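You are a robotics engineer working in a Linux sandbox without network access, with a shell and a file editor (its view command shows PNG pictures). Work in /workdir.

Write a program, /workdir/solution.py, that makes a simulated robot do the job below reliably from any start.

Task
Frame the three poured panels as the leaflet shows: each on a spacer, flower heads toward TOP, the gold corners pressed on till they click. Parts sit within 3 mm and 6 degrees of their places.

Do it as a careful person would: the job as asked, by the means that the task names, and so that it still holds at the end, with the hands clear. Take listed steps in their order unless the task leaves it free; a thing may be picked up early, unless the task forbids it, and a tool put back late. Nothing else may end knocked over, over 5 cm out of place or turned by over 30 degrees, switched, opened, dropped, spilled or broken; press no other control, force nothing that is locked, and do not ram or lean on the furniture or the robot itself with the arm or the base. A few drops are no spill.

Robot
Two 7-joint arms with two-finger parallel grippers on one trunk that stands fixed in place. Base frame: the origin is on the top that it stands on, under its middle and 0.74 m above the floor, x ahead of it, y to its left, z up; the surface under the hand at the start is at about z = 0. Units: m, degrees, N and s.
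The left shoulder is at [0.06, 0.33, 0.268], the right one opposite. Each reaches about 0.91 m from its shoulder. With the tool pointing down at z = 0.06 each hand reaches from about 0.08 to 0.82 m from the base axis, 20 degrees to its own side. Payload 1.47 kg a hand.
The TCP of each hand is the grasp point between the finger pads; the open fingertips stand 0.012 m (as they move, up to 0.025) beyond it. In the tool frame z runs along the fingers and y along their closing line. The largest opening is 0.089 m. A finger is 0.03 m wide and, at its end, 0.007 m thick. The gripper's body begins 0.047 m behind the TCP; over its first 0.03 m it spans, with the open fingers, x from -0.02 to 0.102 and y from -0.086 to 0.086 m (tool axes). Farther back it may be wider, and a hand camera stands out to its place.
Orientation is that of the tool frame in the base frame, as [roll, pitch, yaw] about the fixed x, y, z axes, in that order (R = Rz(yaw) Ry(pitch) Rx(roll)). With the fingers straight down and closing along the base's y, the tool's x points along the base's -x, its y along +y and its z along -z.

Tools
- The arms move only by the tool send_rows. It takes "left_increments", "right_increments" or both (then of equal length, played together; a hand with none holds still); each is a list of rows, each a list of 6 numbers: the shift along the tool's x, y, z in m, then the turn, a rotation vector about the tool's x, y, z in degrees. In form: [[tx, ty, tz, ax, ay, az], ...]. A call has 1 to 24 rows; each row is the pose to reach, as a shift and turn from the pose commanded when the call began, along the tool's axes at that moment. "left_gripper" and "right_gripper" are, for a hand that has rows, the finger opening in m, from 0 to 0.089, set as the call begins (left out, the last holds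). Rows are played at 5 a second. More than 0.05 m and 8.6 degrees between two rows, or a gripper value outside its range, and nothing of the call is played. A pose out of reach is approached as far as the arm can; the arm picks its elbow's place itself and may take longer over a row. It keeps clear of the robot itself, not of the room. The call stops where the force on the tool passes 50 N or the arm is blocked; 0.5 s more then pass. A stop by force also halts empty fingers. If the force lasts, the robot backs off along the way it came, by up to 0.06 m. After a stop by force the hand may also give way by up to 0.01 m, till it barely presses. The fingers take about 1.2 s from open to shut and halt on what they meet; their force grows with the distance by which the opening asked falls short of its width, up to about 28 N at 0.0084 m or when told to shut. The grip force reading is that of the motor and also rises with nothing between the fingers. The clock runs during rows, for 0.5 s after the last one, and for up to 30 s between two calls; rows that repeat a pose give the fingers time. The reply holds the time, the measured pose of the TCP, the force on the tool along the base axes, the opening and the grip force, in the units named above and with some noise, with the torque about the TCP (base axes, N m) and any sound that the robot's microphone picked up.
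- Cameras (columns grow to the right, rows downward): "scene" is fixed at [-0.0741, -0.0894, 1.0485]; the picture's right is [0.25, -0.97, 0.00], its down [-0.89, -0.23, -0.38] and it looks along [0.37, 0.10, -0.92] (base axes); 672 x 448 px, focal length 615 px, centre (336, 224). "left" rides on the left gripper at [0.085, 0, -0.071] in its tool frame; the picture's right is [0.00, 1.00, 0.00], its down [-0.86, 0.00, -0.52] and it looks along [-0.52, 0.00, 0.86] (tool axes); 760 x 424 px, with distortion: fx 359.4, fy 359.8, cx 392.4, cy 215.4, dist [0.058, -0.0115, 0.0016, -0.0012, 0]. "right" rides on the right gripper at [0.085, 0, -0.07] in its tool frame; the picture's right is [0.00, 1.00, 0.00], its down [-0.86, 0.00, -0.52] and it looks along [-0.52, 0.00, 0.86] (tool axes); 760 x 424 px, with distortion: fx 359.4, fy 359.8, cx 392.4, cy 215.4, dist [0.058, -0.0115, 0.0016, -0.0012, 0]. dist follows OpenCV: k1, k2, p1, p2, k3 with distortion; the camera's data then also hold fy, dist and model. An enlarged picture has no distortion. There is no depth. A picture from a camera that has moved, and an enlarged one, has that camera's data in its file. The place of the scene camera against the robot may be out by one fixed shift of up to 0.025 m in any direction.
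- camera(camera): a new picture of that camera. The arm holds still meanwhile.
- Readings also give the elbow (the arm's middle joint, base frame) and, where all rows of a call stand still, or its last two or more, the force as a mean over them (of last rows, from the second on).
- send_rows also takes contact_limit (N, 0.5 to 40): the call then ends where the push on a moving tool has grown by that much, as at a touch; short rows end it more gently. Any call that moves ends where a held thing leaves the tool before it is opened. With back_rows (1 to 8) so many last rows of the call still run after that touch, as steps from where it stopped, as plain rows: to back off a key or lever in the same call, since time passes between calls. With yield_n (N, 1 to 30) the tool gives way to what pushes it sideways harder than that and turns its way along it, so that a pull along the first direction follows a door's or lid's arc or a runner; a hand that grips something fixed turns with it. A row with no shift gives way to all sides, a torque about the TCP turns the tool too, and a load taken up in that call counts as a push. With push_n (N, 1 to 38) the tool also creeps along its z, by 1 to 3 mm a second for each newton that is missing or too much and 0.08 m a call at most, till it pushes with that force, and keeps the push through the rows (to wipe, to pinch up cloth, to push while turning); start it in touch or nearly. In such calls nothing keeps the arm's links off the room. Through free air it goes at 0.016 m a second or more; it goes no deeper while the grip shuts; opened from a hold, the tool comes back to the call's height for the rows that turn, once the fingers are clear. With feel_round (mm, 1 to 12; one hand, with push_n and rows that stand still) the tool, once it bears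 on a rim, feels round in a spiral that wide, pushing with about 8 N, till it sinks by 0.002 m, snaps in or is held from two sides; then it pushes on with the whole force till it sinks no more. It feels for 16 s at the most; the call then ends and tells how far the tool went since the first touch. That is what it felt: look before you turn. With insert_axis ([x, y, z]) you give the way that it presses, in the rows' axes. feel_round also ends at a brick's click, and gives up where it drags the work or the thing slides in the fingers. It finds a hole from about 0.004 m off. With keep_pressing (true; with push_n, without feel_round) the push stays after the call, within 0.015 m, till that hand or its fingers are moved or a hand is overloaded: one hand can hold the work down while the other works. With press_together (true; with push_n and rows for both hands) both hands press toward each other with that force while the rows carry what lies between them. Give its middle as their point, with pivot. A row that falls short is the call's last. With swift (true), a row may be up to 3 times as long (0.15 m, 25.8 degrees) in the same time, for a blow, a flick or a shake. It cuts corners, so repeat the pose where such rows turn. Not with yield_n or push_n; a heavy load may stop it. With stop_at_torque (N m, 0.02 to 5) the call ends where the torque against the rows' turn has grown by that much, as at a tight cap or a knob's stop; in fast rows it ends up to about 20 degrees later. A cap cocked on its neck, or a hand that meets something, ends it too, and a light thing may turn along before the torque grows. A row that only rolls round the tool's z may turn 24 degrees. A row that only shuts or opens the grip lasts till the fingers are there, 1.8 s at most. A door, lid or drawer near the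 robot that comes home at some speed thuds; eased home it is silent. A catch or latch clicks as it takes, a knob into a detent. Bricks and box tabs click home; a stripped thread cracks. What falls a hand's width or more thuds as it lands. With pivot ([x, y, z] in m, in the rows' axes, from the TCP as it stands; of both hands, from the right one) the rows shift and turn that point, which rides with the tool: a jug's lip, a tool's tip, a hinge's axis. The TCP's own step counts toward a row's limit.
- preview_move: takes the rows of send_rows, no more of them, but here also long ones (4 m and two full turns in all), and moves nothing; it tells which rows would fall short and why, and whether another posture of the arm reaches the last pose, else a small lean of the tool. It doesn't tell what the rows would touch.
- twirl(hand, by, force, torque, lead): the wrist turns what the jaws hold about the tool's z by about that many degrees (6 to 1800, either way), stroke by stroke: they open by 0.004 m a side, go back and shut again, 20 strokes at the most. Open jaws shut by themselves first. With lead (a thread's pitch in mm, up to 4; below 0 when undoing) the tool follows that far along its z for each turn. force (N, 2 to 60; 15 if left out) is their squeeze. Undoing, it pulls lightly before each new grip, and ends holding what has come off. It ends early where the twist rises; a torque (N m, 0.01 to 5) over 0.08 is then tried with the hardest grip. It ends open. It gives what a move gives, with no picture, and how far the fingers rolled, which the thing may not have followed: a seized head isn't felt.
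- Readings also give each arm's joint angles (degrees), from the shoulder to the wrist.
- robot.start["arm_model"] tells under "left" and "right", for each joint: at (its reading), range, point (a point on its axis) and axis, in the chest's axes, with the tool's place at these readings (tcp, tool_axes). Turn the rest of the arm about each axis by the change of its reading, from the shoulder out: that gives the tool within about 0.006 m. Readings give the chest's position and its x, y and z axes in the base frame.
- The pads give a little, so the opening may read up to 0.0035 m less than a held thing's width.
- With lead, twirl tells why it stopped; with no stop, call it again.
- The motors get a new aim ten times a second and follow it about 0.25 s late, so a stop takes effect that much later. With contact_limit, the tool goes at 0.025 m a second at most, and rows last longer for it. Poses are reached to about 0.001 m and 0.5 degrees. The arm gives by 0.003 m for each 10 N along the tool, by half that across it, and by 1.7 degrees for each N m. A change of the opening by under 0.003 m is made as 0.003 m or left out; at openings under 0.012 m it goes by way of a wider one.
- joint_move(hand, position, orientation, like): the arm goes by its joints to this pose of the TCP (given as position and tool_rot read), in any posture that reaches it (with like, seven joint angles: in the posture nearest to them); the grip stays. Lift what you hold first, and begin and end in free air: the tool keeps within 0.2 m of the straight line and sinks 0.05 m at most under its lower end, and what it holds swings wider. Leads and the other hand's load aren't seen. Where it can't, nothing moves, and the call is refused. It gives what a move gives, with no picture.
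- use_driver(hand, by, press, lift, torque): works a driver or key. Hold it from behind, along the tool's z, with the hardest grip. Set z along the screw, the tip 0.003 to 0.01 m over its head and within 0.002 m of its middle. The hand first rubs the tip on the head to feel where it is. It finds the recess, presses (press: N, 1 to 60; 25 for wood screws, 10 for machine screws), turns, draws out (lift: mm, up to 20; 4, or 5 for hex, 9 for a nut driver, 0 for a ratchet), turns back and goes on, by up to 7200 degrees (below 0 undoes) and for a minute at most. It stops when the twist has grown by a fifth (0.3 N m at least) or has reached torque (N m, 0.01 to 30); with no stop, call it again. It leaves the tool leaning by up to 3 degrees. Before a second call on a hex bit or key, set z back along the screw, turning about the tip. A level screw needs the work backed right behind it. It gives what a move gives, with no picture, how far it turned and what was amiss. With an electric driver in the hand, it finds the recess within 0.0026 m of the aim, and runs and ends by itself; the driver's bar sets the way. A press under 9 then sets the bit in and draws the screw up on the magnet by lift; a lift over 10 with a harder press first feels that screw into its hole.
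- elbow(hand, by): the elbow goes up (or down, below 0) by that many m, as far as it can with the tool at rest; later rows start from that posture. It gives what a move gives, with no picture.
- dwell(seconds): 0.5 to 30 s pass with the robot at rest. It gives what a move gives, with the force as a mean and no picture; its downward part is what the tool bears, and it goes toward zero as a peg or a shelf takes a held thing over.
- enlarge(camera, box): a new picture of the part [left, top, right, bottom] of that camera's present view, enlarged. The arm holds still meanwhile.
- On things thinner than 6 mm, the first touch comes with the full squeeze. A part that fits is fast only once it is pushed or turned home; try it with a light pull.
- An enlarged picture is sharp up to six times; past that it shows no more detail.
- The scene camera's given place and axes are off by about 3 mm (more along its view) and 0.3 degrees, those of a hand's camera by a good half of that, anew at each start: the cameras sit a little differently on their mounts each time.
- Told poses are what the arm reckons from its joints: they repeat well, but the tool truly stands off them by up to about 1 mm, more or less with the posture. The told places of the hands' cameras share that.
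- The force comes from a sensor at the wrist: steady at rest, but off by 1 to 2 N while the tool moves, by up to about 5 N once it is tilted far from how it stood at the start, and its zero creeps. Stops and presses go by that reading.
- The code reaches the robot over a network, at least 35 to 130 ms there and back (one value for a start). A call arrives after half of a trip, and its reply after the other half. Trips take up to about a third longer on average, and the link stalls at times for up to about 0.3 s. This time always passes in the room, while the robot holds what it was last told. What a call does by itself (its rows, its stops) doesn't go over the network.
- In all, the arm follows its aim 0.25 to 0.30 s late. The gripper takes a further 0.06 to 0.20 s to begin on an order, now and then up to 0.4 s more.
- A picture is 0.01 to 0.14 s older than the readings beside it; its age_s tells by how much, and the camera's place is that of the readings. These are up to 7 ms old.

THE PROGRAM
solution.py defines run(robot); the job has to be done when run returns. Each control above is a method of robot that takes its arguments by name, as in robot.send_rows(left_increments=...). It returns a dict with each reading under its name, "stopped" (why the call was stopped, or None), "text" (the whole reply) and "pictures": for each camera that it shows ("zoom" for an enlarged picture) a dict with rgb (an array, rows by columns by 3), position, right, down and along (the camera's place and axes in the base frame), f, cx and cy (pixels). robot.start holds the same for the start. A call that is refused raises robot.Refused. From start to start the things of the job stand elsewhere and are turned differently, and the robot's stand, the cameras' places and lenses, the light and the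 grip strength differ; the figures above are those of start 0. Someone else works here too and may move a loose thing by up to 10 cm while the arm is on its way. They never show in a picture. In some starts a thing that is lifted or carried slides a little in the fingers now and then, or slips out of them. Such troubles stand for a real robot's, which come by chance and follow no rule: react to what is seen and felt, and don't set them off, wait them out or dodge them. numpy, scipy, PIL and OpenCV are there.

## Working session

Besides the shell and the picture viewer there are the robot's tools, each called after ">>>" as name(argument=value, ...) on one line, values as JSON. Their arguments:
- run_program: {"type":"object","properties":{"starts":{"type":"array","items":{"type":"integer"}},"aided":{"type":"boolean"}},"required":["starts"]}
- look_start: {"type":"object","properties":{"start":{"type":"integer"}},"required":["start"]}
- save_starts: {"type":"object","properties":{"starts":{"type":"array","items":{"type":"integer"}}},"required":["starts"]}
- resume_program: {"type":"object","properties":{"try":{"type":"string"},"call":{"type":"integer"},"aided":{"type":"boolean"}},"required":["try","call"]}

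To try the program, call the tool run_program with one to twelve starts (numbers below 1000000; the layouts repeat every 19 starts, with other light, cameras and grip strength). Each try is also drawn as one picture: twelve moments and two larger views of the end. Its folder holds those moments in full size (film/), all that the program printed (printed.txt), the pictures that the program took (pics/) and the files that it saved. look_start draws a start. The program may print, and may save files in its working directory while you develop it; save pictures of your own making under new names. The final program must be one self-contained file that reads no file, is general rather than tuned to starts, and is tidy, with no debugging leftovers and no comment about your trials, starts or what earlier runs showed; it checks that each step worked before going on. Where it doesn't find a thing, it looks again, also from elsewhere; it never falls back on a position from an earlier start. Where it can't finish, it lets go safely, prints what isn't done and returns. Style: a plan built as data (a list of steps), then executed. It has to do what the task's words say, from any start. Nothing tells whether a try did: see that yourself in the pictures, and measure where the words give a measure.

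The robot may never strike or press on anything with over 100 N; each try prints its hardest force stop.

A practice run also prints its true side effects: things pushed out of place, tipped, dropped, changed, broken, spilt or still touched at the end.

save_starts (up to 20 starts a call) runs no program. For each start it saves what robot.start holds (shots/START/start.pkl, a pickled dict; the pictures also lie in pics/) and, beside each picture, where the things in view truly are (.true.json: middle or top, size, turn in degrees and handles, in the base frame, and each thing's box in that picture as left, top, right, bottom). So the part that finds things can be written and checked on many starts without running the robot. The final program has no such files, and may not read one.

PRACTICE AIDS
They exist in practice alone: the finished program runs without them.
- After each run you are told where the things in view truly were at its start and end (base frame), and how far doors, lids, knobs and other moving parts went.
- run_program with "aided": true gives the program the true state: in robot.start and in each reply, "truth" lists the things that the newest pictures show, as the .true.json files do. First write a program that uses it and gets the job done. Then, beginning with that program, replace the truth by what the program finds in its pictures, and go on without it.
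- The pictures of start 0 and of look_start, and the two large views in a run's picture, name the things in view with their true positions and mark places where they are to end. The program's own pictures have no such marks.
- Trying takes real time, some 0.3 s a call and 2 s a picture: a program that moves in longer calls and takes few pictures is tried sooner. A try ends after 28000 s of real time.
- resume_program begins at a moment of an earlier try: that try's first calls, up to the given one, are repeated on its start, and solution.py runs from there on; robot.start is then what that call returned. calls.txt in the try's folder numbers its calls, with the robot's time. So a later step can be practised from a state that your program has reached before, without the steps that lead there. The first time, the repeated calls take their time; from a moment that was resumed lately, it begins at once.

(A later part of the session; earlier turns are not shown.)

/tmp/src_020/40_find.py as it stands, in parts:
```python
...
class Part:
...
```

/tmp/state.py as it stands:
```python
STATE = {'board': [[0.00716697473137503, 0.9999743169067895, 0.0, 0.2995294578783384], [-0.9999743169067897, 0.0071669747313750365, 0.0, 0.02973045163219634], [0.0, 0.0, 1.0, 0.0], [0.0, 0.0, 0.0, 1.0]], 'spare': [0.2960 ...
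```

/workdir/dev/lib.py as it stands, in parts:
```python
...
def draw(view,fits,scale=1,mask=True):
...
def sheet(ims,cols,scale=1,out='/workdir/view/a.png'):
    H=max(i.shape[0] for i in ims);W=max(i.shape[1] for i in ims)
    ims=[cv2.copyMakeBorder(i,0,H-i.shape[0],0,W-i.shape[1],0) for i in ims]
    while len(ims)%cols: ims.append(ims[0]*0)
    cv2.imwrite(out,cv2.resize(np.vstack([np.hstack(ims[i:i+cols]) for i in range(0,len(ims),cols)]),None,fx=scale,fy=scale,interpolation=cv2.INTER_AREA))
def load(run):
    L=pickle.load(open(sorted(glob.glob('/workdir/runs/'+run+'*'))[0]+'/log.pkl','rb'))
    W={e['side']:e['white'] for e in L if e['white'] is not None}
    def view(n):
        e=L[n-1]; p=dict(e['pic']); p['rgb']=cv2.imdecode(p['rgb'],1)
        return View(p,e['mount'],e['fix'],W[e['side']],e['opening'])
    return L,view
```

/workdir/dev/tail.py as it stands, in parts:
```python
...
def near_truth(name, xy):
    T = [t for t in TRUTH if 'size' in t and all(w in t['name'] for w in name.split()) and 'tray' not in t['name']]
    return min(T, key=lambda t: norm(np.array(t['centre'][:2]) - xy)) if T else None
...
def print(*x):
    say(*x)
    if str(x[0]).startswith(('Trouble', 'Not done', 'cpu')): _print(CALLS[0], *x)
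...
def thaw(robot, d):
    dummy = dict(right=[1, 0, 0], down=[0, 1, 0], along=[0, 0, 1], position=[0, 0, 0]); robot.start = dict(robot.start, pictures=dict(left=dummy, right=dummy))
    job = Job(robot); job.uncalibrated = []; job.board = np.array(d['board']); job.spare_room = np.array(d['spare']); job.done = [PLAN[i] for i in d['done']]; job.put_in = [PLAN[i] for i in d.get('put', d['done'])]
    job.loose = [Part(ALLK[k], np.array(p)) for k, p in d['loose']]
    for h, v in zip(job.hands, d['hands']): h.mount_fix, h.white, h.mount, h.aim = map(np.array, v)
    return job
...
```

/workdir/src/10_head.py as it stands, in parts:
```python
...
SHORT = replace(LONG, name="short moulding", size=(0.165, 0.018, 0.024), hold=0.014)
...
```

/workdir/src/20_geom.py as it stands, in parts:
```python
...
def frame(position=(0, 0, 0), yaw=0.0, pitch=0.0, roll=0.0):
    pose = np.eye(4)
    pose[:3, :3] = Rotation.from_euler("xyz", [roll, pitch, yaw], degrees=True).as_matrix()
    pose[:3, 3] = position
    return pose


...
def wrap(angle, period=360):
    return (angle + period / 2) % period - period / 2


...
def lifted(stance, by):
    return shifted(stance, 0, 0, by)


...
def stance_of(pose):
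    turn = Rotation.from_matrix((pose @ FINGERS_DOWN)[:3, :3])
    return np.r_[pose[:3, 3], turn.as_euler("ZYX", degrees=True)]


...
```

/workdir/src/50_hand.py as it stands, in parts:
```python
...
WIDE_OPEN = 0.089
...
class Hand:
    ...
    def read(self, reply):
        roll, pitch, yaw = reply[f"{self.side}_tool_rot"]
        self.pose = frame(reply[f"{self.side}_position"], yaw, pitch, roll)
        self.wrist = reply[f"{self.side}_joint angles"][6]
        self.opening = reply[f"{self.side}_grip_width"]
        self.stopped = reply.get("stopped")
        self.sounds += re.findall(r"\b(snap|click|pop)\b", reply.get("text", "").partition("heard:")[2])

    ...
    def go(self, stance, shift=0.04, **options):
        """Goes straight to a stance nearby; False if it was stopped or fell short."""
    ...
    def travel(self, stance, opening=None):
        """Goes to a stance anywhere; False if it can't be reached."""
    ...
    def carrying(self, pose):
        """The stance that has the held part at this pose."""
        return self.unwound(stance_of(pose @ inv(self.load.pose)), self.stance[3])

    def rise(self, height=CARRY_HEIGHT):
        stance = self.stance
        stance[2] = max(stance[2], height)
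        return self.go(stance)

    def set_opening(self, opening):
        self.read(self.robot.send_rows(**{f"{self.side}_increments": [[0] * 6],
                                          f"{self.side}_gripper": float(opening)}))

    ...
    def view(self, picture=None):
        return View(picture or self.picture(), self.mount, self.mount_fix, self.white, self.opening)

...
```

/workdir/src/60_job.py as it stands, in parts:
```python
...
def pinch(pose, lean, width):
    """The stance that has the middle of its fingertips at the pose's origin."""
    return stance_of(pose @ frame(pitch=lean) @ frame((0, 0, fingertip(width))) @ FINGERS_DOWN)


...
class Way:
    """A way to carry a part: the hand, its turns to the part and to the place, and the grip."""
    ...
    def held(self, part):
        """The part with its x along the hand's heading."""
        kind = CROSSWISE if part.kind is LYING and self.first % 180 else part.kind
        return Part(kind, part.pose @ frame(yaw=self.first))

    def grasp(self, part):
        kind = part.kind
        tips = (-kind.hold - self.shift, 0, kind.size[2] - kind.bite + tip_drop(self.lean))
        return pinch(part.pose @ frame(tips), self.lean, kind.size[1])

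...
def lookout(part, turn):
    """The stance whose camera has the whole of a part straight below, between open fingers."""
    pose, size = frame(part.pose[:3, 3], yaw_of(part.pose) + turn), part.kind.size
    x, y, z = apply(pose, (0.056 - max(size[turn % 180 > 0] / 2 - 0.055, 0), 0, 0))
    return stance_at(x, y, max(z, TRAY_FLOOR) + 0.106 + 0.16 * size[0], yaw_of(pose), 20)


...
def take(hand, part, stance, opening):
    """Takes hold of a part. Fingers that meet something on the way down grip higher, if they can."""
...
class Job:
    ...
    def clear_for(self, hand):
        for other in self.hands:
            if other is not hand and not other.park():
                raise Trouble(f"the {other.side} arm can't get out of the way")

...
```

```bash
cd /workdir; sed -n 331,620p src/60_job.py; cat dev/tail.py dev/state.py dev/show.sh dev/build.sh
```

```text
                [found.edges.errors(view, moved(values)) * np.sqrt(found.edges.weights)
                 for view, found in zip(views, fits)] + [values[:3] / 0.002, values[3:6] / 0.2])

        scale = [0.001] * 3 + [0.1] * 3 + [0.001, 0.001, 0.1]
        values = least_squares(errors, np.zeros(9), loss="soft_l1", f_scale=0.7, x_scale=scale).x
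        hand.mount_fix, self.board = nudge(values[:6]), moved(values)
        note("calib", hand, values, fits)

    def view_board(self, guesses):
        """Measures the board in a view of the whole of it, and gives that view."""
        middle, yaw = guesses[0][:2, 3], yaw_of(guesses[0])
        options = [Option(hand, (stance_at(*middle, 0.21, yaw + turn, 20),), 0)
                   for hand, turn in product(self.hands, (90, -90))]
        view = self.visit(options, WIDE_OPEN, "get above the board").hand.view()
        shapes = RIM_SHAPES + [(apply(inv(self.board) @ part.pose, bevelled(part.kind.size)),
                                part.kind.tint, 1) for part in self.placed]
        fits = [fit(view, shapes, guess, (0.01, 0.01, 0, 0, 0, 3), (16, 10, 6, 3)) for guess in guesses]
        note("whole", None, view, fits, self.board)
        self.board = max(fits, key=lambda found: found.count).pose
        self.follow_board(view)
        return view

    def follow_board(self, view, *hiding):
        """Brings the board's pose up to date from the pegs; False if they don't show as they should."""
        found = fit_board(view, self.board, [part.solid for part in (*self.placed, *hiding)])
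        note("board", None, view, found, self.board)
        if found is not None:
            self.board = found.pose
        return found is not None

    def sight(self, hand, part, turn):
        """Brings what is known of a loose part up to date."""
        for _ in range(2):
            view = self.look_at(part, hand, turn)
            kinds = [kind for kind in KINDS if kind.tint == part.kind.tint]
            seen = [other for other in find_parts([view], kinds, self.placed)
                    if other.kind.name == part.kind.name]
            if not seen:
                raise Trouble(f"the {part.kind.name} isn't where it was")
            found, share = settle(view, min(seen, key=part.distance))
            note("sight", hand, view, found, share)
            moved = part.distance(found)
            part.kind, part.pose = found.kind, found.pose
            if moved < 0.012:
                break

    def sits(self, view, step):
        """Whether the view shows the step's part in its place."""
        place = self.place_of(step)
        found = fit(view, shape_of(step.kind), place, (0.002, 0.002, 0, 0, 0, 2), (8, 5, 3, 3))
        error = inv(place) @ found.pose
        note("check", None, view, found, error, step)
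        return found.share > 0.4 and norm(error[:2, 3]) < 0.003 and abs(yaw_of(error)) < 4

    # ---- choosing

    def ways(self, part, place):
        """The options for bringing a part to a place."""
        shifts, leans = (0, 0.015, 0.03, 0.045), LEANS[:3]
        if part.kind.name == CORNER.name:
            shifts, leans = (0,), LEANS
        symmetry = 360 if part.kind in PANELS else 90 if part.kind in (CORNER, INVERTED) else 180
        others, options = self.others(part), []
        for values in product(self.hands, turns_of(part), turns_of(part), shifts, leans):
            way = Way(*values)
            if (way.first - way.second) % symmetry == 0:
                held = way.held(part)
                stances = way.grasp(held), way.grasp(Part(held.kind, place @ frame(yaw=way.second)))
                drawback = (25 * way.shift + abs(way.lean) / 10 + (held.kind is CROSSWISE)
                            + 6 * ramp(way.room(part, others), 0.005, 0))
                options.append(Option(way.hand, stances, drawback, way))
        return options

    def choose(self, part, place):
        option = self.easiest(self.ways(part, place), f"bring the {part.kind.name} to its place")
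        note("way", option.hand, part.kind.name, *list(vars(option.plan).values())[1:], round(option.cost, 1))
        return option.plan

    def stage(self, part):
        """The hand and the place that suit best for standing a corner up."""
        others, options = self.others(part) + [Part(FRAME, self.board)], []
        for offset, yaw in product(box((-0.03, 0, 0.03), (-0.03, 0, 0.03)), range(0, 360, 30)):
            place = frame((*self.spare_room + offset, TRAY_FLOOR), yaw)
            stances = tipping(Part(LYING, place), TIP_LEANS)[:2]
            body = np.vstack([apply(tool_pose(stance), BODY) for stance in stances])
            drawback = 10 * norm(offset) + 6 * ramp(min(other.gap(body) for other in others), 0.04, 0)
            options += [Option(hand, stances, drawback, place) for hand in self.hands]
        option = min(options, key=lambda option: option.cost)
        return option.hand, option.plan

    def pick_for(self, step):
        """The loose part that suits a step best. One that is half stood up comes first."""
        missing = sum(other.kind is step.kind and other not in self.put_in for other in PLAN)
        spares = [part for part in self.loose if part.kind.name == step.kind.name][:missing]
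        if not spares:
            raise Trouble(f"no {step.kind.name} is in sight")

        def cost(part):
            staged = step.kind is CORNER and norm(part.pose[:2, 3] - self.spare_room) < 0.06
            easiest = min(option.cost for option in self.ways(part, self.place_of(step)))
            return easiest + 20 * (part.kind is not step.kind) - 40 * staged

        return min(spares, key=cost)

    # ---- moving parts

    def make_room(self, way, part):
        """Drags a part clear of its neighbours, with the shut fingertips on its top."""
        others = self.others(part)
        hand, top = self.above(part, way.hand)

        def cost(shift):
            half, moved = (Part(part.kind, frame(shift * k) @ part.pose) for k in (0.5, 1))
            clash = min(other.gap(np.vstack([half.girdle, moved.girdle])) for other in others)
            return (6 * ramp(way.room(moved, others), 0.008, 0) + 10 * ramp(clash, 0, -0.003)
                    + 40 * norm(shift) + hand.strain(shifted(top, *shift)))

        shift = min((part.pose[:3, :3] @ frame(yaw=turn)[:3, 0] * (length, length, 0)
                     for length, turn in product((0.015, 0.03, 0.045), range(0, 360, 45))), key=cost)
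        hand.failed.append(shifted(top, *shift))
        hand.go(lifted(top, -0.006), 0.002, contact_limit=3)
        if hand.stopped:
            start = lifted(hand.stance, -0.001)
            hand.go(start)
            hand.go(shifted(start, *shift), 0.003, contact_limit=12)
            part.pose = frame((*(hand.pose[:2, 3] - start[:2]), 0)) @ part.pose
        note("drag", hand, shift * 1000, str(hand.stopped)[:20])
        hand.rise()

    def fetch(self, part, place):
        """Takes up a part for a place, and gives the way; None if something else has to come first."""
        kind, looked = part.kind, []
        way = self.choose(part, place)
        while way.hand not in looked:
            looked.append(way.hand)
            self.sight(way.hand, part, way.first)
            if part.kind is not kind:
                return None
            way = self.choose(part, place)
        held, room = way.held(part), way.room(part, self.others(part))
        if room < LEAST_ROOM:
            self.make_room(way, part)
            return None
        spread = np.clip(2 * room - 0.003, 0.005, 0.014)
        take(way.hand, held, way.grasp(held), held.kind.size[1] + spread)
        return way

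    def stand_up(self, part):
        """Brings a corner to the spare room and tips it a quarter turn, toward its hole."""
        hand, place = self.stage(part)

        def turn_to_stage():
            turn = wrap(yaw_of(place) - yaw_of(part.pose))
            rest = wrap(turn, 180 if part.kind is LYING else 90)
            there = abs(rest) < 15 and norm(part.pose[:2, 3] - place[:2, 3]) < 0.02
            return round(turn - rest) % 360 if there else None

        if turn_to_stage() is None:
            way = self.fetch(part, place)
            if way is None:
                return
            stance = way.hand.carrying(place @ frame(yaw=way.second))
            carry(way.hand, lifted(stance, 0.04))
            set_down(way.hand, stance)
            part.pose = place
        self.sight(hand, part, turn_to_stage())
        if part.kind is CORNER or turn_to_stage() is None:
            return
        part.pose = frame((*part.pose[:2, 3], TRAY_FLOOR), yaw_of(part.pose) + turn_to_stage())
        self.clear_for(hand)
        leans = TIP_LEANS
        if part.kind is LYING:
            aslant = tipping(part, leans[::-1])[0]
            if not hand.travel(lifted(aslant, 0.06), WIDE_OPEN):
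                hand.failed.append(aslant)
                raise Trouble("the camera can't get to see the corner's end")
            end = part.pose @ frame((-LYING.size[0] / 2, 0, LYING.size[2] / 2), pitch=90)
            if hollow(hand.view(), end) < 0.45:
                leans = leans[::-1]
        first, second, along = tipping(part, leans)
        take(hand, part, first, part.kind.size[1] + 0.014)
        if not (hand.go(lifted(first, 0.03)) and hand.go(lifted(second, 0.03))):
            check_grip(hand)
            hand.failed += tipping(Part(LYING, place), TIP_LEANS)[:2]
            raise Trouble(f"the {hand.side} arm can't tip the corner")
        check_grip(hand)
        set_down(hand, second)
        part.kind = CORNER if part.kind is LYING else LYING
        part.pose = part.pose @ frame((along, 0, 0))

    def seat(self, hand, step, turn):
        """Puts the held part in, measuring it and its place anew before each attempt."""
        kind = step.kind
        inward = 0.025 * np.sign((step.x, step.y)) * (kind in MOULDINGS)  # so that its pegs show
        for _ in range(4):
            hover = self.board @ frame((*((step.x, step.y) - inward), HOVER), step.yaw + turn)
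            carry(hand, hand.carrying(hover))
            view = hand.view()
            follow_load(hand, view)
            if not self.follow_board(view, Part(kind, view.tool @ hand.load.pose)):
                raise Trouble("the board isn't where it was")
            if insert(hand, self.place_of(step) @ frame(yaw=turn)):
                release(hand, 0.005)
                return
        hand.failed.append(hand.carrying(self.place_of(step) @ frame(yaw=turn)))
        raise Trouble(f"the {kind.name} won't go home")

    def bring(self, step):
        """Gets a part ready for a step and puts it in; gives the way that it was carried."""
        part = self.pick_for(step)
        for _ in range(8):
            if part.kind is not step.kind:
                self.stand_up(part)
            elif way := self.fetch(part, self.place_of(step)):
                self.seat(way.hand, step, way.second)
                self.loose.remove(part)
                self.put_in.append(step)
                return way
        raise Trouble(f"the {step.kind.name} can't be got ready")

    def check(self, step, hand=None, turn=0):
        """Looks at a part that has been put in, then presses it home and feels its height."""
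        view = self.look_at(Part(step.kind, self.place_of(step)), hand, turn)
        self.follow_board(view)
        if self.sits(view, step):
            hand, top = self.above(Part(step.kind, self.place_of(step)), hand)
            height = press(hand, top, (18, 32) if step.kind is CORNER else (5,))
            if -0.005 < height < 0.0025:
                self.done.append(step)
                return
        self.put_in.remove(step)
        raise Trouble(f"the {step.kind.name} doesn't sit in its place")

    def do(self, step):
        """Carries out one step of the plan, and checks it."""
        if step in self.put_in:
            self.check(step)
        else:
            way = self.bring(step)
            self.check(step, way.hand, way.second)

    def inspect(self):
        """Looks the finished frame over, and checks anew whatever is in doubt."""
        view = self.view_board([self.board])
        popped = any("pop" in hand.sounds for hand in self.hands)
        doubtful = [step for step in self.in_sight
                    if not self.sits(view, step) or (popped and step.kind is CORNER)]
        for step in doubtful:
            self.done.remove(step)
            self.check(step)

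    def let_go(self):
        """Puts back whatever is held, and lifts the hands."""
        for hand in self.hands:
            if hand.load is not None:
                hand.travel(lifted(hand.origin, 0.04))
                set_down(hand, hand.origin)
            hand.rise()


def run(robot):
    job = Job(robot)
    for hand in job.hands:
        x, y, _, heading = hand.stance[:4]
        hand.go(stance_at(min(x, 0.3), y, 0.22, heading))
    troubles, unsure = Counter(), True
    while max(troubles.values(), default=0) < TRIES:
        step = next((step for step in PLAN if step not in job.done), None)
        try:
            if unsure:
                job.survey()
            unsure = False
            if step is None:
                job.inspect()
                break
            job.do(step)
        except (Trouble, robot.Refused) as trouble:
            print(f"Trouble: {trouble}.")
            job.let_go()
            troubles[step] += 1
            unsure = True
    for hand in job.hands:
        hand.park()
    for step in PLAN:
        if step not in job.done:
            print(f"Not done: the {step.kind.name} at ({step.x}, {step.y}) on the board.")


# ---- development hooks
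import pickle, time
np.set_printoptions(precision=2, suppress=True, linewidth=200)
LOG = []; TRUTH = []; ROBOT = []
def near_truth(name, xy):
    T = [t for t in TRUTH if 'size' in t and all(w in t['name'] for w in name.split()) and 'tray' not in t['name']]
    return min(T, key=lambda t: norm(np.array(t['centre'][:2]) - xy)) if T else None
def against(name, pose, size, ref):
    c = apply(pose, (0, 0, size[2] / 2)); t = near_truth(name, c[:2])
    if t is None: return ''
    d = ref[:3, :3].T @ (c - t['centre']) * 1000
    return 'err %s yaw %.0f tilt %s z %s' % (d[:2].round(1), wrap(yaw_of(pose) - t['yaw'], 90), t['tilt'], t['foot_top_z'])
def dump(view, fits, tag):
    im = (np.clip(view.rgb, 0, 1) * 255).astype(np.uint8)[:, :, ::-1].copy()
    for f in fits:
        e = f.edges; er = e.errors(view, f.pose)
        for p, w, r in zip(view.project(apply(f.pose, e.points)), e.weights, er):
            cv2.circle(im, tuple(p.round().astype(int)), 1, (0, 255, 0) if w > 0 and abs(r) < 1.5 else (0, 0, 255), -1)
    cv2.imwrite('d%03d_%s.jpg' % (len(LOG), tag), im)
def mm(t): return np.r_[t[:3] * 1000, t[3:]].round(1)
OUT = []
def say(*x):
    OUT.append(' '.join(map(str, x))); open('log.txt', 'a').write(OUT[-1] + '\n')
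_print = print
def print(*x):
    say(*x)
    if str(x[0]).startswith(('Trouble', 'Not done', 'cpu')): _print(CALLS[0], *x)
def note(tag, hand, *a):
    p = lambda *x: say('%3d/%d %s %-6s' % (CALLS[0], len(LOG), hand.side[0].upper() if hand else ' ', tag), *x)
    F = lambda: np.array(REPLIES[-1][3][hand.side + '_ft_force']).round(0)
    if tag == 'calib': p(mm(a[0][:6]), np.array([f.share for f in a[1]]))
    elif tag == 'survey': p(a[0].board[:2, 3].round(3), round(yaw_of(a[0].board)), ' '.join('%s(%d,%d,%d)' % (q.kind.name[:3] + 'L' * (q.kind is LYING), *(q.pose[:2, 3] * 1000), yaw_of(q.pose)) for q in a[0].loose))
    elif tag == 'sight':
        k = a[1].kind
        p(k.name + ' L' * (k is LYING) + ' INV' * (k is INVERTED), (a[1].pose[:3, 3] * 1000).round(), '%.2f' % a[2], against(k.name, a[1].pose, k.size, hand.pose))
    elif tag == 'grip': p('%.1f' % (hand.opening * 1000))
    elif tag == 'hover':
        view, held = a
        p(hand.load.kind.name[:6], mm(twist_of(inv(view.tool @ hand.load.pose) @ held.pose))[[0, 1, 2, 4, 5]], held.count, '%.2f' % held.share, against(hand.load.kind.name, held.pose, hand.load.kind.size, hand.pose).split(' z ')[0])
    elif tag == 'board': p(*((mm(twist_of(inv(a[2]) @ a[1].pose))[[0, 1, 5]], a[1].count, '%.2f' % a[1].share) if a[1] else ('NONE',)))
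    elif tag == 'whole': p(*[(mm(twist_of(inv(a[2]) @ f.pose))[[0, 1, 5]].tolist(), f.count, round(f.share, 2)) for f in a[1]])
    elif tag in ('down', 'press', 'circle'):
        d = hand.pose[:3, 3] - a[0][:3]; p((d * 1000).round(1), 'lean %d' % round(a[0][4]), 'F', F(), REPLIES[-1][3]['text'].partition('heard:')[2][:30])
    elif tag == 'enter': p(mm(twist_of(inv(a[0]) @ hand.pose @ hand.load.pose)), 'F', F(), 'STOP' * bool(hand.stopped))
    elif tag == 'check':
        view, found, error, step = a
        p(step.kind.name[:6], mm(twist_of(error))[[0, 1, 5]], found.count, '%.2f' % found.share)
    elif tag in ('set', 'bump'): p((a[0] * 1000).round(1), *[str(x)[:40] for x in a[1:]])
    else: p(*a)
CALLS = [0]; REPLIES = []; STATES = {}
class Spy:
    def __init__(s, r): s.r = r; s.start = r.start; s.Refused = r.Refused
    def __getattr__(s, n):
        f = getattr(s.r, n)
        def g(**k):
            CALLS[0] += 1
            try: r = f(**k)
            except s.r.Refused as e:
                print('    REFUSED', CALLS[0], n, k.get('hand'), np.array(k.get('position', [0])).round(2), np.array(k.get('orientation', [0])).round(), str(e)[:100]); raise
            REPLIES.append((CALLS[0], n, k, {a: b for a, b in r.items() if a != 'pictures'}, list(r.get('pictures') or {})))
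            if n == 'camera':
                TRUTH[:] = r.get('truth') or []
                h = [h for h in HANDS if h.side == k['camera']][0]
                pic = dict(r['pictures'][k['camera']])
                LOG.append(dict(pic=pic, side=h.side, mount=h.mount, fix=h.mount_fix, white=h.white, opening=h.opening, truth=r.get('truth'), load=h.load and (h.load.kind.name, h.load.pose.copy())))
            if n == 'preview_move' and 'no clear' in r['text']: print('    preview', list(k)[0][:5], r['text'][:150].replace('\n', ' '))
            if n in ('send_rows', 'joint_move'):
                if r['stopped'] and 'as much as' not in r['stopped'] and 'feel_round' not in k: print('    STOP', CALLS[0], n, r['stopped'][:200])
                if 'heard' in r['text'] and 'feel_round' not in k: print('    HEARD', CALLS[0], [l for l in r['text'].split('\n') if 'heard' in l])
            return r
        return g
HANDS = []
_init = Hand.__init__
def _hand(s, *a): _init(s, *a); HANDS.append(s)
Hand.__init__ = _hand
ALLK = KINDS + [INVERTED, CROSSWISE]
def freeze(job):
    return dict(board=job.board.tolist(), spare=job.spare_room.tolist(), done=[PLAN.index(s) for s in job.done], put=[PLAN.index(s) for s in job.put_in], loose=[(ALLK.index(p.kind), p.pose.tolist()) for p in job.loose],
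                hands=[(h.mount_fix.tolist(), h.white.tolist(), h.mount.tolist(), h.aim.tolist()) for h in job.hands])
def thaw(robot, d):
    dummy = dict(right=[1, 0, 0], down=[0, 1, 0], along=[0, 0, 1], position=[0, 0, 0]); robot.start = dict(robot.start, pictures=dict(left=dummy, right=dummy))
    job = Job(robot); job.uncalibrated = []; job.board = np.array(d['board']); job.spare_room = np.array(d['spare']); job.done = [PLAN[i] for i in d['done']]; job.put_in = [PLAN[i] for i in d.get('put', d['done'])]
    job.loose = [Part(ALLK[k], np.array(p)) for k, p in d['loose']]
    for h, v in zip(job.hands, d['hands']): h.mount_fix, h.white, h.mount, h.aim = map(np.array, v)
    return job
_do = Job.do
def do(job, step):
    STATES[CALLS[0]] = freeze(job); print('---- call', CALLS[0], 'step', PLAN.index(step), step.kind.name)
    return _do(job, step)
Job.do = do
_run = run
def run(robot):
    t0 = time.process_time()
    try: _run(Spy(robot))
    finally:
        for e in LOG: e['pic']['rgb'] = cv2.imencode('.png', e['pic']['rgb'])[1]
        pickle.dump(LOG, open('log.pkl', 'wb')); pickle.dump((REPLIES, STATES), open('calls.pkl', 'wb')); print('cpu %.0f calls %d pics %d' % (time.process_time() - t0, CALLS[0], len(LOG)))
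import pickle,sys
R,S=pickle.load(open('/workdir/runs/%s/calls.pkl'%sys.argv[1],'rb'))
open('/tmp/state.py','w').write('\nSTATE = %r\n'%(S[int(sys.argv[2])],))
#!/bin/bash
# show.sh RUN [pattern]
for d in /workdir/runs/$1*; do echo "== ${d##*/}"; grep -E "${2:-Trouble|Not done|STOP |HEARD.*(pop|thud)|REFUSED|bump|grip|drag|Error|cpu|NONE}" $d/log.txt | cut -c1-${3:-170}; done
#!/bin/bash
cd /workdir; python3 - "$@" <<'P'
import glob,sys
s='\n\n'.join(open(f).read().strip('\n')+'\n' for f in sorted(glob.glob('src/*.py')))
for f in sys.argv[1:]: s+=open(f).read()
compile(s,'s','exec'); open('solution.py','w').write(s)
P
```

```bash
cd /workdir; cat dev/lib.py; rm -f view/a.png; python3 - <<'E'
import cv2, numpy as np
d='runs/022_start45/'
ims=[cv2.imread(d+p) for p in ['pics/826_left.png','pics/831_left.png','pics/835_left.png','pics/847_right.png']]
print([i.shape for i in ims])
cv2.imwrite('view/a.png', np.vstack([np.hstack(ims[:2]), np.hstack(ims[2:])]))
ims=[cv2.imread(d+p) for p in ['scene1.png','scene-1.png']]
cv2.imwrite('view/b.png', np.hstack(ims))
E
```

```text
import glob,pickle,sys,time
for f in sorted(glob.glob('/workdir/src/*.py')): exec(compile(open(f).read(),f,'exec'))
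np.set_printoptions(precision=2,suppress=True,linewidth=170)
def logs(pat='runs/01[01]_*'):
    for d in sorted(glob.glob('/workdir/'+pat)):
        L=pickle.load(open(d+'/log.pkl','rb'))
        for h in('left','right'):
            E=[e for e in L if e['hand']==h]
            W=np.median([table_colour(e['pic']['rgb']) for e in E if e['tag']=='survey'],0)
            M=inv(E[-1]['pose'])@camera_pose(E[-1]['pic'])
            for e in E: e['view']=View(e['pic'],M,np.eye(4),W,e['opening'])
        T={}
        for e in L:
            for t in e['truth']:
                if 'size' in t: T[(t['name'],round(t['centre'][0],2),round(t['centre'][1],2))]=t
        yield d.split('_')[-1],L,list(T.values())
def draw(view,fits,scale=1,mask=True):
    im=(np.clip(view.rgb,0,1)*255).astype(np.uint8)[:,:,::-1].copy()
    if mask:
        c,_=cv2.findContours((view.free<.5).astype(np.uint8),cv2.RETR_LIST,cv2.CHAIN_APPROX_NONE); cv2.drawContours(im,c,-1,(255,255,0),1)
    im=cv2.resize(im,None,fx=scale,fy=scale,interpolation=cv2.INTER_CUBIC)
    for f in fits:
        e=f.edges; er=e.errors(view,f.pose)
        for p,w,r in zip(view.project(apply(f.pose,e.points)),e.weights,er):
            cv2.circle(im,tuple(((p+.5)*scale-.5).round().astype(int)),1 if scale>1 else 0,(0,255,0) if w>0 and abs(r)<1.5 else (0,0,255),-1)
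    return im
def sheet(ims,cols,scale=1,out='/workdir/view/a.png'):
    H=max(i.shape[0] for i in ims);W=max(i.shape[1] for i in ims)
    ims=[cv2.copyMakeBorder(i,0,H-i.shape[0],0,W-i.shape[1],0) for i in ims]
    while len(ims)%cols: ims.append(ims[0]*0)
    cv2.imwrite(out,cv2.resize(np.vstack([np.hstack(ims[i:i+cols]) for i in range(0,len(ims),cols)]),None,fx=scale,fy=scale,interpolation=cv2.INTER_AREA))
def load(run):
    L=pickle.load(open(sorted(glob.glob('/workdir/runs/'+run+'*'))[0]+'/log.pkl','rb'))
    W={e['side']:e['white'] for e in L if e['white'] is not None}
    def view(n):
        e=L[n-1]; p=dict(e['pic']); p['rgb']=cv2.imdecode(p['rgb'],1)
        return View(p,e['mount'],e['fix'],W[e['side']],e['opening'])
    return L,view
[(424, 760, 3), (424, 760, 3), (424, 760, 3), (424, 760, 3)]
```

View /workdir/view/a.png

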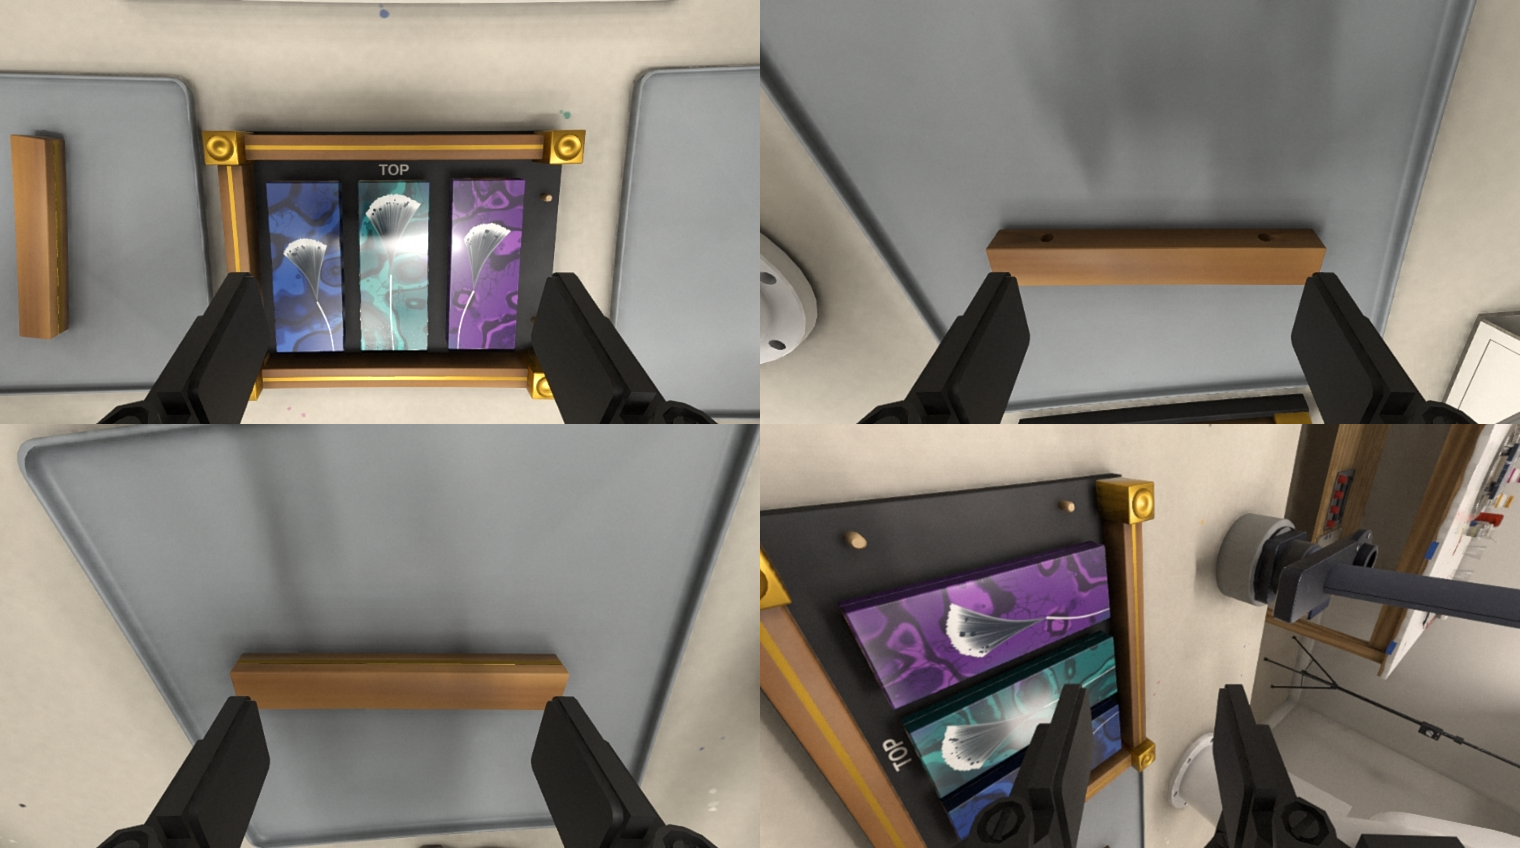

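View /workdir/view/b.png

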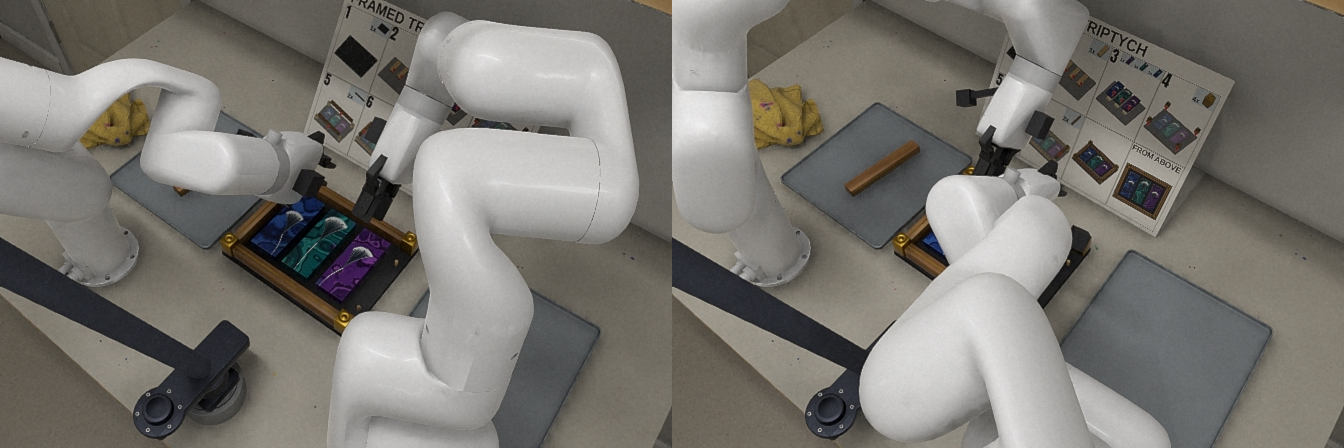

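```bash
cd /workdir; cat > dev/x4.py <<'E'
def _run(robot):
    job = thaw(robot, STATE)
    for hand in job.hands: hand.aim = hand.pose
    hand = job.hands[1]
    job.clear_for(hand)
    part = job.loose[0]; part.pose = frame((0.319, 0.315, 0.004), 172)
    def truth():
        hand.travel(lookout(part, 180), WIDE_OPEN); hand.view()
        t = near_truth('short moulding', part.pose[:2, 3]); print({k: v for k, v in t.items() if k != 'box'})
        part.pose = frame((*t['centre'][:2], 0.004), 172 + wrap(t['yaw'] - 172, 180) if abs(wrap(t['yaw'] - 172, 180)) < 45 else 172)
        h = t['foot_top_z'][1] - t['foot_top_z'][0]
        return (0.024, 0.018) if h < 0.021 else (0.018, 0.024)
    for sign in (-1, -1, 1, 1, 1, 1):
        w, h = truth()
        up = h - 0.004; top = np.hypot(w, up)
        path = [(-0.004, up), (0.002, up), (0.002 + 0.8 * w, top - 0.002), (0.002 + 1.4 * w, top - 0.001)]
        st = [pinch(part.pose @ frame((0, sign * (y - w / 2 + WIDE_OPEN / 2), z), 180), 0, WIDE_OPEN) for y, z in path]
        print(hand.travel(lifted(st[0], 0.03), WIDE_OPEN), hand.go(st[0], contact_limit=5))
        print([hand.go(s, 0.003, contact_limit=5) for s in st[1:]])
        hand.view()
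        hand.rise()
    truth()
E
python3 dev/state.py 020_start45 763; dev/build.sh dev/tail.py /tmp/state.py dev/x4.py
```

```text
(no output)
```

>>> resume_program(try="020_start45", call=763, aided=true)

```text
start 45: the program ran to its end; ended at 1284 s after 70 calls; force stops 0; side effects: none; picture: runs/023_start45/film.png
truly, at the start (base frame, m): backing board middle [0.299, 0.032, 0.012], turned -90.0 degrees; spacer block middle [0.217, -0.216, 0.011], turned -88.0 degrees; blue canvas panel middle [0.375, -0.382, 0.012], turned -88.0 degrees; spacer block middle [0.219, -0.301, 0.011], turned -88.0 degrees; teal canvas panel middle [0.37, -0.212, 0.012], turned -88.0 degrees; spacer block middle [0.234, -0.377, 0.011], turned -54.0 degrees; purple canvas panel middle [0.372, -0.297, 0.012], turned -88.0 degrees; long moulding middle [0.312, 0.425, 0.016], turned -180.0 degrees; long moulding middle [0.312, 0.377, 0.016], turned -180.0 degrees; short moulding middle [0.312, 0.329, 0.016], turned -180.0 degrees; short moulding middle [0.312, 0.281, 0.016], turned -180.0 degrees; corner block middle [0.471, 0.217, 0.012], turned 166.0 degrees; corner block middle [0.272, 0.244, 0.016], turned 163.0 degrees; corner block middle [0.342, 0.228, 0.021], turned -90.0 degrees; corner block middle [0.2, 0.246, 0.016], turned 58.0 degrees; triptych leaflet middle [0.599, 0.026, 0.133], turned -90.0 degrees
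truly, at the end (base frame, m): backing board middle [0.3, 0.03, 0.012], turned -90.0 degrees; blue canvas panel middle [0.299, 0.099, 0.028], turned -90.0 degrees; teal canvas panel middle [0.3, 0.03, 0.028], turned -90.0 degrees; purple canvas panel middle [0.302, -0.042, 0.028], turned -90.0 degrees; long moulding middle [0.205, 0.028, 0.024], turned 90.0 degrees; long moulding middle [0.395, 0.03, 0.024], turned -90.0 degrees; short moulding middle [0.318, 0.308, 0.013], turned 172.0 degrees; short moulding middle [0.299, 0.153, 0.024], turned -180.0 degrees; corner block middle [0.396, -0.093, 0.029], turned -89.0 degrees; corner block middle [0.394, 0.154, 0.029], turned 0.0 degrees; corner block middle [0.204, 0.152, 0.029], turned -180.0 degrees; moulding tray middle [0.312, 0.325, 0.006], turned -90.0 degrees; yellow t-shirt middle [0.265, 0.605, 0.022], its own corners (two of the hem, then the upper outer ends) [[0.315, 0.629, 0.003], [0.261, 0.599, 0.002], [0.232, 0.667, 0.001], [0.309, 0.49, 0.001]], the middle of its top edge [0.219, 0.57, 0.002], 22% lying open; triptych leaflet middle [0.599, 0.026, 0.133], turned -90.0 degrees; panel tray middle [0.304, -0.298, 0.006], turned -88.0 degrees
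70 cpu 1 calls 70 pics 13
```

```bash
cd /workdir; cut -c1-330 runs/023_start45/log.txt; rm -f view/a.png; python3 - <<'E'
exec(open('dev/lib.py').read())
L,view=load('023_start45')
sheet([draw(view(n),[],mask=False) for n in range(1,13)],4,0.5)
E
```

```text
{'name': 'short moulding', 'centre': [0.319, 0.315, 0.013], 'size': [0.165, 0.018, 0.024], 'yaw': 172.0, 'tilt': 90, 'foot_top_z': [0.004, 0.022]}
True True
[True, True, True]
{'name': 'short moulding', 'centre': [0.32, 0.322, 0.013], 'size': [0.165, 0.018, 0.024], 'yaw': 172.0, 'tilt': 90, 'foot_top_z': [0.004, 0.022]}
True True
[True, True, True]
{'name': 'short moulding', 'centre': [0.321, 0.329, 0.013], 'size': [0.165, 0.018, 0.024], 'yaw': 172.0, 'tilt': 90, 'foot_top_z': [0.004, 0.022]}
True True
[True, True, True]
{'name': 'short moulding', 'centre': [0.32, 0.324, 0.013], 'size': [0.165, 0.018, 0.024], 'yaw': 172.0, 'tilt': 90, 'foot_top_z': [0.004, 0.022]}
True True
[True, True, True]
{'name': 'short moulding', 'centre': [0.32, 0.319, 0.013], 'size': [0.165, 0.018, 0.024], 'yaw': 172.0, 'tilt': 90, 'foot_top_z': [0.004, 0.022]}
True True
[True, True, True]
{'name': 'short moulding', 'centre': [0.319, 0.313, 0.013], 'size': [0.165, 0.018, 0.024], 'yaw': 172.0, 'tilt': 90, 'foot_top_z': [0.004, 0.022]}
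True True
[True, True, True]
{'name': 'short moulding', 'centre': [0.318, 0.308, 0.013], 'size': [0.165, 0.018, 0.024], 'yaw': 172.0, 'tilt': 90, 'foot_top_z': [0.004, 0.022]}
cpu 1 calls 70 pics 13
```

View /workdir/view/a.png

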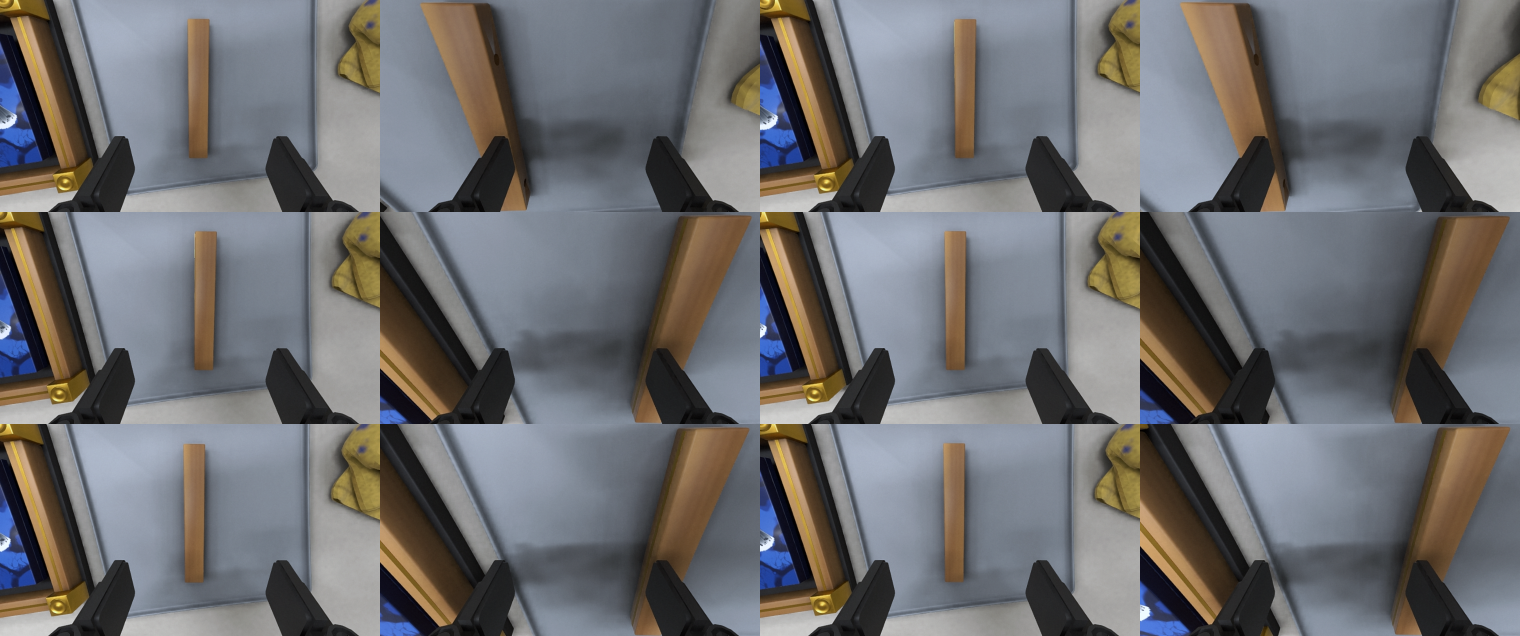

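```bash
cd /workdir; cat > dev/x4.py <<'E'
def _run(robot):
    job = thaw(robot, STATE)
    for hand in job.hands: hand.aim = hand.pose
    hand = job.hands[1]
    job.clear_for(hand)
    part = job.loose[0]; part.pose = frame((0.319, 0.315, 0.004), 172)
    def truth():
        hand.travel(lookout(part, 180), WIDE_OPEN); hand.view()
        t = near_truth('short moulding', part.pose[:2, 3]); print({k: v for k, v in t.items() if k != 'box'})
        part.pose = frame((*t['centre'][:2], 0.004), 172 + wrap(t['yaw'] - 172, 180) if abs(wrap(t['yaw'] - 172, 180)) < 45 else 172)
        h = t['foot_top_z'][1] - t['foot_top_z'][0]
        return (0.024, 0.018) if h < 0.021 else (0.018, 0.024)
    for extra in (10, 10, 14, 14, 6, 6):
        w, h = truth()
        rho = np.degrees(np.arctan2(w, h)) + extra
        kind = replace(SHORT, size=(0.165, w, h), bite=0.007, hold=0)
        way = Way(hand, 180, 180, 0, 0); held = way.held(Part(kind, part.pose))
        take(hand, held, way.grasp(held), w + 0.012)
        edge = frame((0.319, 0.32, 0.004), -8)
        goal = hand.carrying(edge @ frame(roll=-rho) @ frame((0, -w / 2, 0)))
        print(rho, hand.go(lifted(hand.stance, 0.03)), hand.go(lifted(goal, 0.03)), REPLIES[-1][3]['left_joint angles'])
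        print(hand.go(lifted(goal, -0.004), 0.002, contact_limit=3), (hand.pose[:3, 3] - goal[:3]) * 1000, REPLIES[-1][3]['left_torque'], REPLIES[-1][3]['left_ft_force'])
        hand.go(lifted(hand.stance, 0.003))
        hand.view()
        hand.set_opening(w + 0.006)
        hand.view()
        hand.load = None
        print(hand.go(stance_of(hand.aim @ frame((0, 0, -0.03))), 0.004, contact_limit=8))
        hand.rise()
        s = hand.stance; s[4:] = 0; hand.go(s)
    truth()
E
dev/build.sh dev/tail.py /tmp/state.py dev/x4.py
```

```text
(no output)
```

>>> resume_program(try="020_start45", call=763, aided=true)

```text
start 45: the program ran to its end; ended at 1334 s after 113 calls; force stops 0; side effects: none; picture: runs/024_start45/film.png
truly, at the start (base frame, m): backing board middle [0.299, 0.032, 0.012], turned -90.0 degrees; spacer block middle [0.217, -0.216, 0.011], turned -88.0 degrees; blue canvas panel middle [0.375, -0.382, 0.012], turned -88.0 degrees; spacer block middle [0.219, -0.301, 0.011], turned -88.0 degrees; teal canvas panel middle [0.37, -0.212, 0.012], turned -88.0 degrees; spacer block middle [0.234, -0.377, 0.011], turned -54.0 degrees; purple canvas panel middle [0.372, -0.297, 0.012], turned -88.0 degrees; long moulding middle [0.312, 0.425, 0.016], turned -180.0 degrees; long moulding middle [0.312, 0.377, 0.016], turned -180.0 degrees; short moulding middle [0.312, 0.329, 0.016], turned -180.0 degrees; short moulding middle [0.312, 0.281, 0.016], turned -180.0 degrees; corner block middle [0.471, 0.217, 0.012], turned 166.0 degrees; corner block middle [0.272, 0.244, 0.016], turned 163.0 degrees; corner block middle [0.342, 0.228, 0.021], turned -90.0 degrees; corner block middle [0.2, 0.246, 0.016], turned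 58.0 degrees; triptych leaflet middle [0.599, 0.026, 0.133], turned -90.0 degrees
truly, at the end (base frame, m): backing board middle [0.3, 0.03, 0.012], turned -90.0 degrees; blue canvas panel middle [0.299, 0.099, 0.028], turned -90.0 degrees; teal canvas panel middle [0.3, 0.03, 0.028], turned -90.0 degrees; purple canvas panel middle [0.302, -0.042, 0.028], turned -90.0 degrees; long moulding middle [0.205, 0.028, 0.024], turned 90.0 degrees; long moulding middle [0.395, 0.03, 0.024], turned -90.0 degrees; short moulding middle [0.318, 0.314, 0.013], turned 172.0 degrees; short moulding middle [0.299, 0.153, 0.024], turned -180.0 degrees; corner block middle [0.396, -0.093, 0.029], turned -89.0 degrees; corner block middle [0.394, 0.154, 0.029], turned 0.0 degrees; corner block middle [0.204, 0.152, 0.029], turned -180.0 degrees; moulding tray middle [0.312, 0.325, 0.006], turned -90.0 degrees; yellow t-shirt middle [0.265, 0.605, 0.022], its own corners (two of the hem, then the upper outer ends) [[0.315, 0.629, 0.003], [0.261, 0.599, 0.002], [0.232, 0.667, 0.001], [0.309, 0.49, 0.001]], the middle of its top edge [0.219, 0.57, 0.002], 22% lying open; triptych leaflet middle [0.599, 0.026, 0.133], turned -90.0 degrees; panel tray middle [0.304, -0.298, 0.006], turned -88.0 degrees
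113 cpu 1 calls 113 pics 19
```

```bash
cd /workdir; cut -c1-330 runs/024_start45/log.txt; rm -f view/a.png; python3 - <<'E'
exec(open('dev/lib.py').read())
L,view=load('024_start45')
sheet([draw(view(n),[],mask=False) for n in range(1,min(len(L)+1,13))],3,0.6)
E
```

```text
{'name': 'short moulding', 'centre': [0.319, 0.315, 0.013], 'size': [0.165, 0.018, 0.024], 'yaw': 172.0, 'tilt': 90, 'foot_top_z': [0.004, 0.022]}
63.13010235415599 True True [-13.2, 20.4, -23.9, 139.6, 45.0, 84.1, 100.2]
False [ 0.11 -0.59  9.62] [0.3, 0.0, -0.02] [-0.2, -1.2, 1.9]
True
{'name': 'short moulding', 'centre': [0.317, 0.315, 0.013], 'size': [0.165, 0.018, 0.024], 'yaw': 173.0, 'tilt': 90, 'foot_top_z': [0.004, 0.022]}
63.13010235415599 True True [-14.1, 20.3, -23.0, 139.6, 44.9, 83.9, 100.1]
False [ 0.23 -0.06  9.65] [0.27, 0.0, -0.04] [0.2, -0.8, 1.3]
True
{'name': 'short moulding', 'centre': [0.318, 0.316, 0.013], 'size': [0.165, 0.018, 0.024], 'yaw': 172.0, 'tilt': 90, 'foot_top_z': [0.004, 0.022]}
67.13010235415598 True True [-15.5, 24.4, -22.9, 137.0, 45.4, 88.0, 98.1]
False [ 0.45 -0.23 15.97] [0.23, 0.0, -0.03] [0.0, -0.7, 0.7]
True
{'name': 'short moulding', 'centre': [0.319, 0.315, 0.013], 'size': [0.165, 0.018, 0.024], 'yaw': 173.0, 'tilt': 90, 'foot_top_z': [0.004, 0.022]}
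67.13010235415598 True True [-15.7, 24.8, -23.1, 136.7, 45.6, 88.4, 98.1]
False [ 0.04  0.08 16.2 ] [0.28, -0.01, 0.01] [-0.3, -0.3, 1.5]
True
{'name': 'short moulding', 'centre': [0.319, 0.319, 0.013], 'size': [0.165, 0.018, 0.024], 'yaw': 172.0, 'tilt': 90, 'foot_top_z': [0.004, 0.022]}
59.13010235415599 True True [-10.8, 16.0, -24.7, 142.5, 44.4, 79.8, 102.3]
False [-0.16  0.36  3.08] [0.24, -0.01, -0.05] [0.4, -1.0, 1.0]
True
{'name': 'short moulding', 'centre': [0.317, 0.316, 0.013], 'size': [0.165, 0.018, 0.024], 'yaw': 172.0, 'tilt': 90, 'foot_top_z': [0.004, 0.022]}
59.13010235415599 True True [-12.0, 15.8, -23.6, 142.6, 44.1, 79.6, 102.4]
False [0.75 0.24 2.83] [0.33, -0.04, -0.04] [-0.1, -2.1, 3.3]
True
{'name': 'short moulding', 'centre': [0.318, 0.314, 0.013], 'size': [0.165, 0.018, 0.024], 'yaw': 172.0, 'tilt': 90, 'foot_top_z': [0.004, 0.022]}
cpu 1 calls 113 pics 19
```

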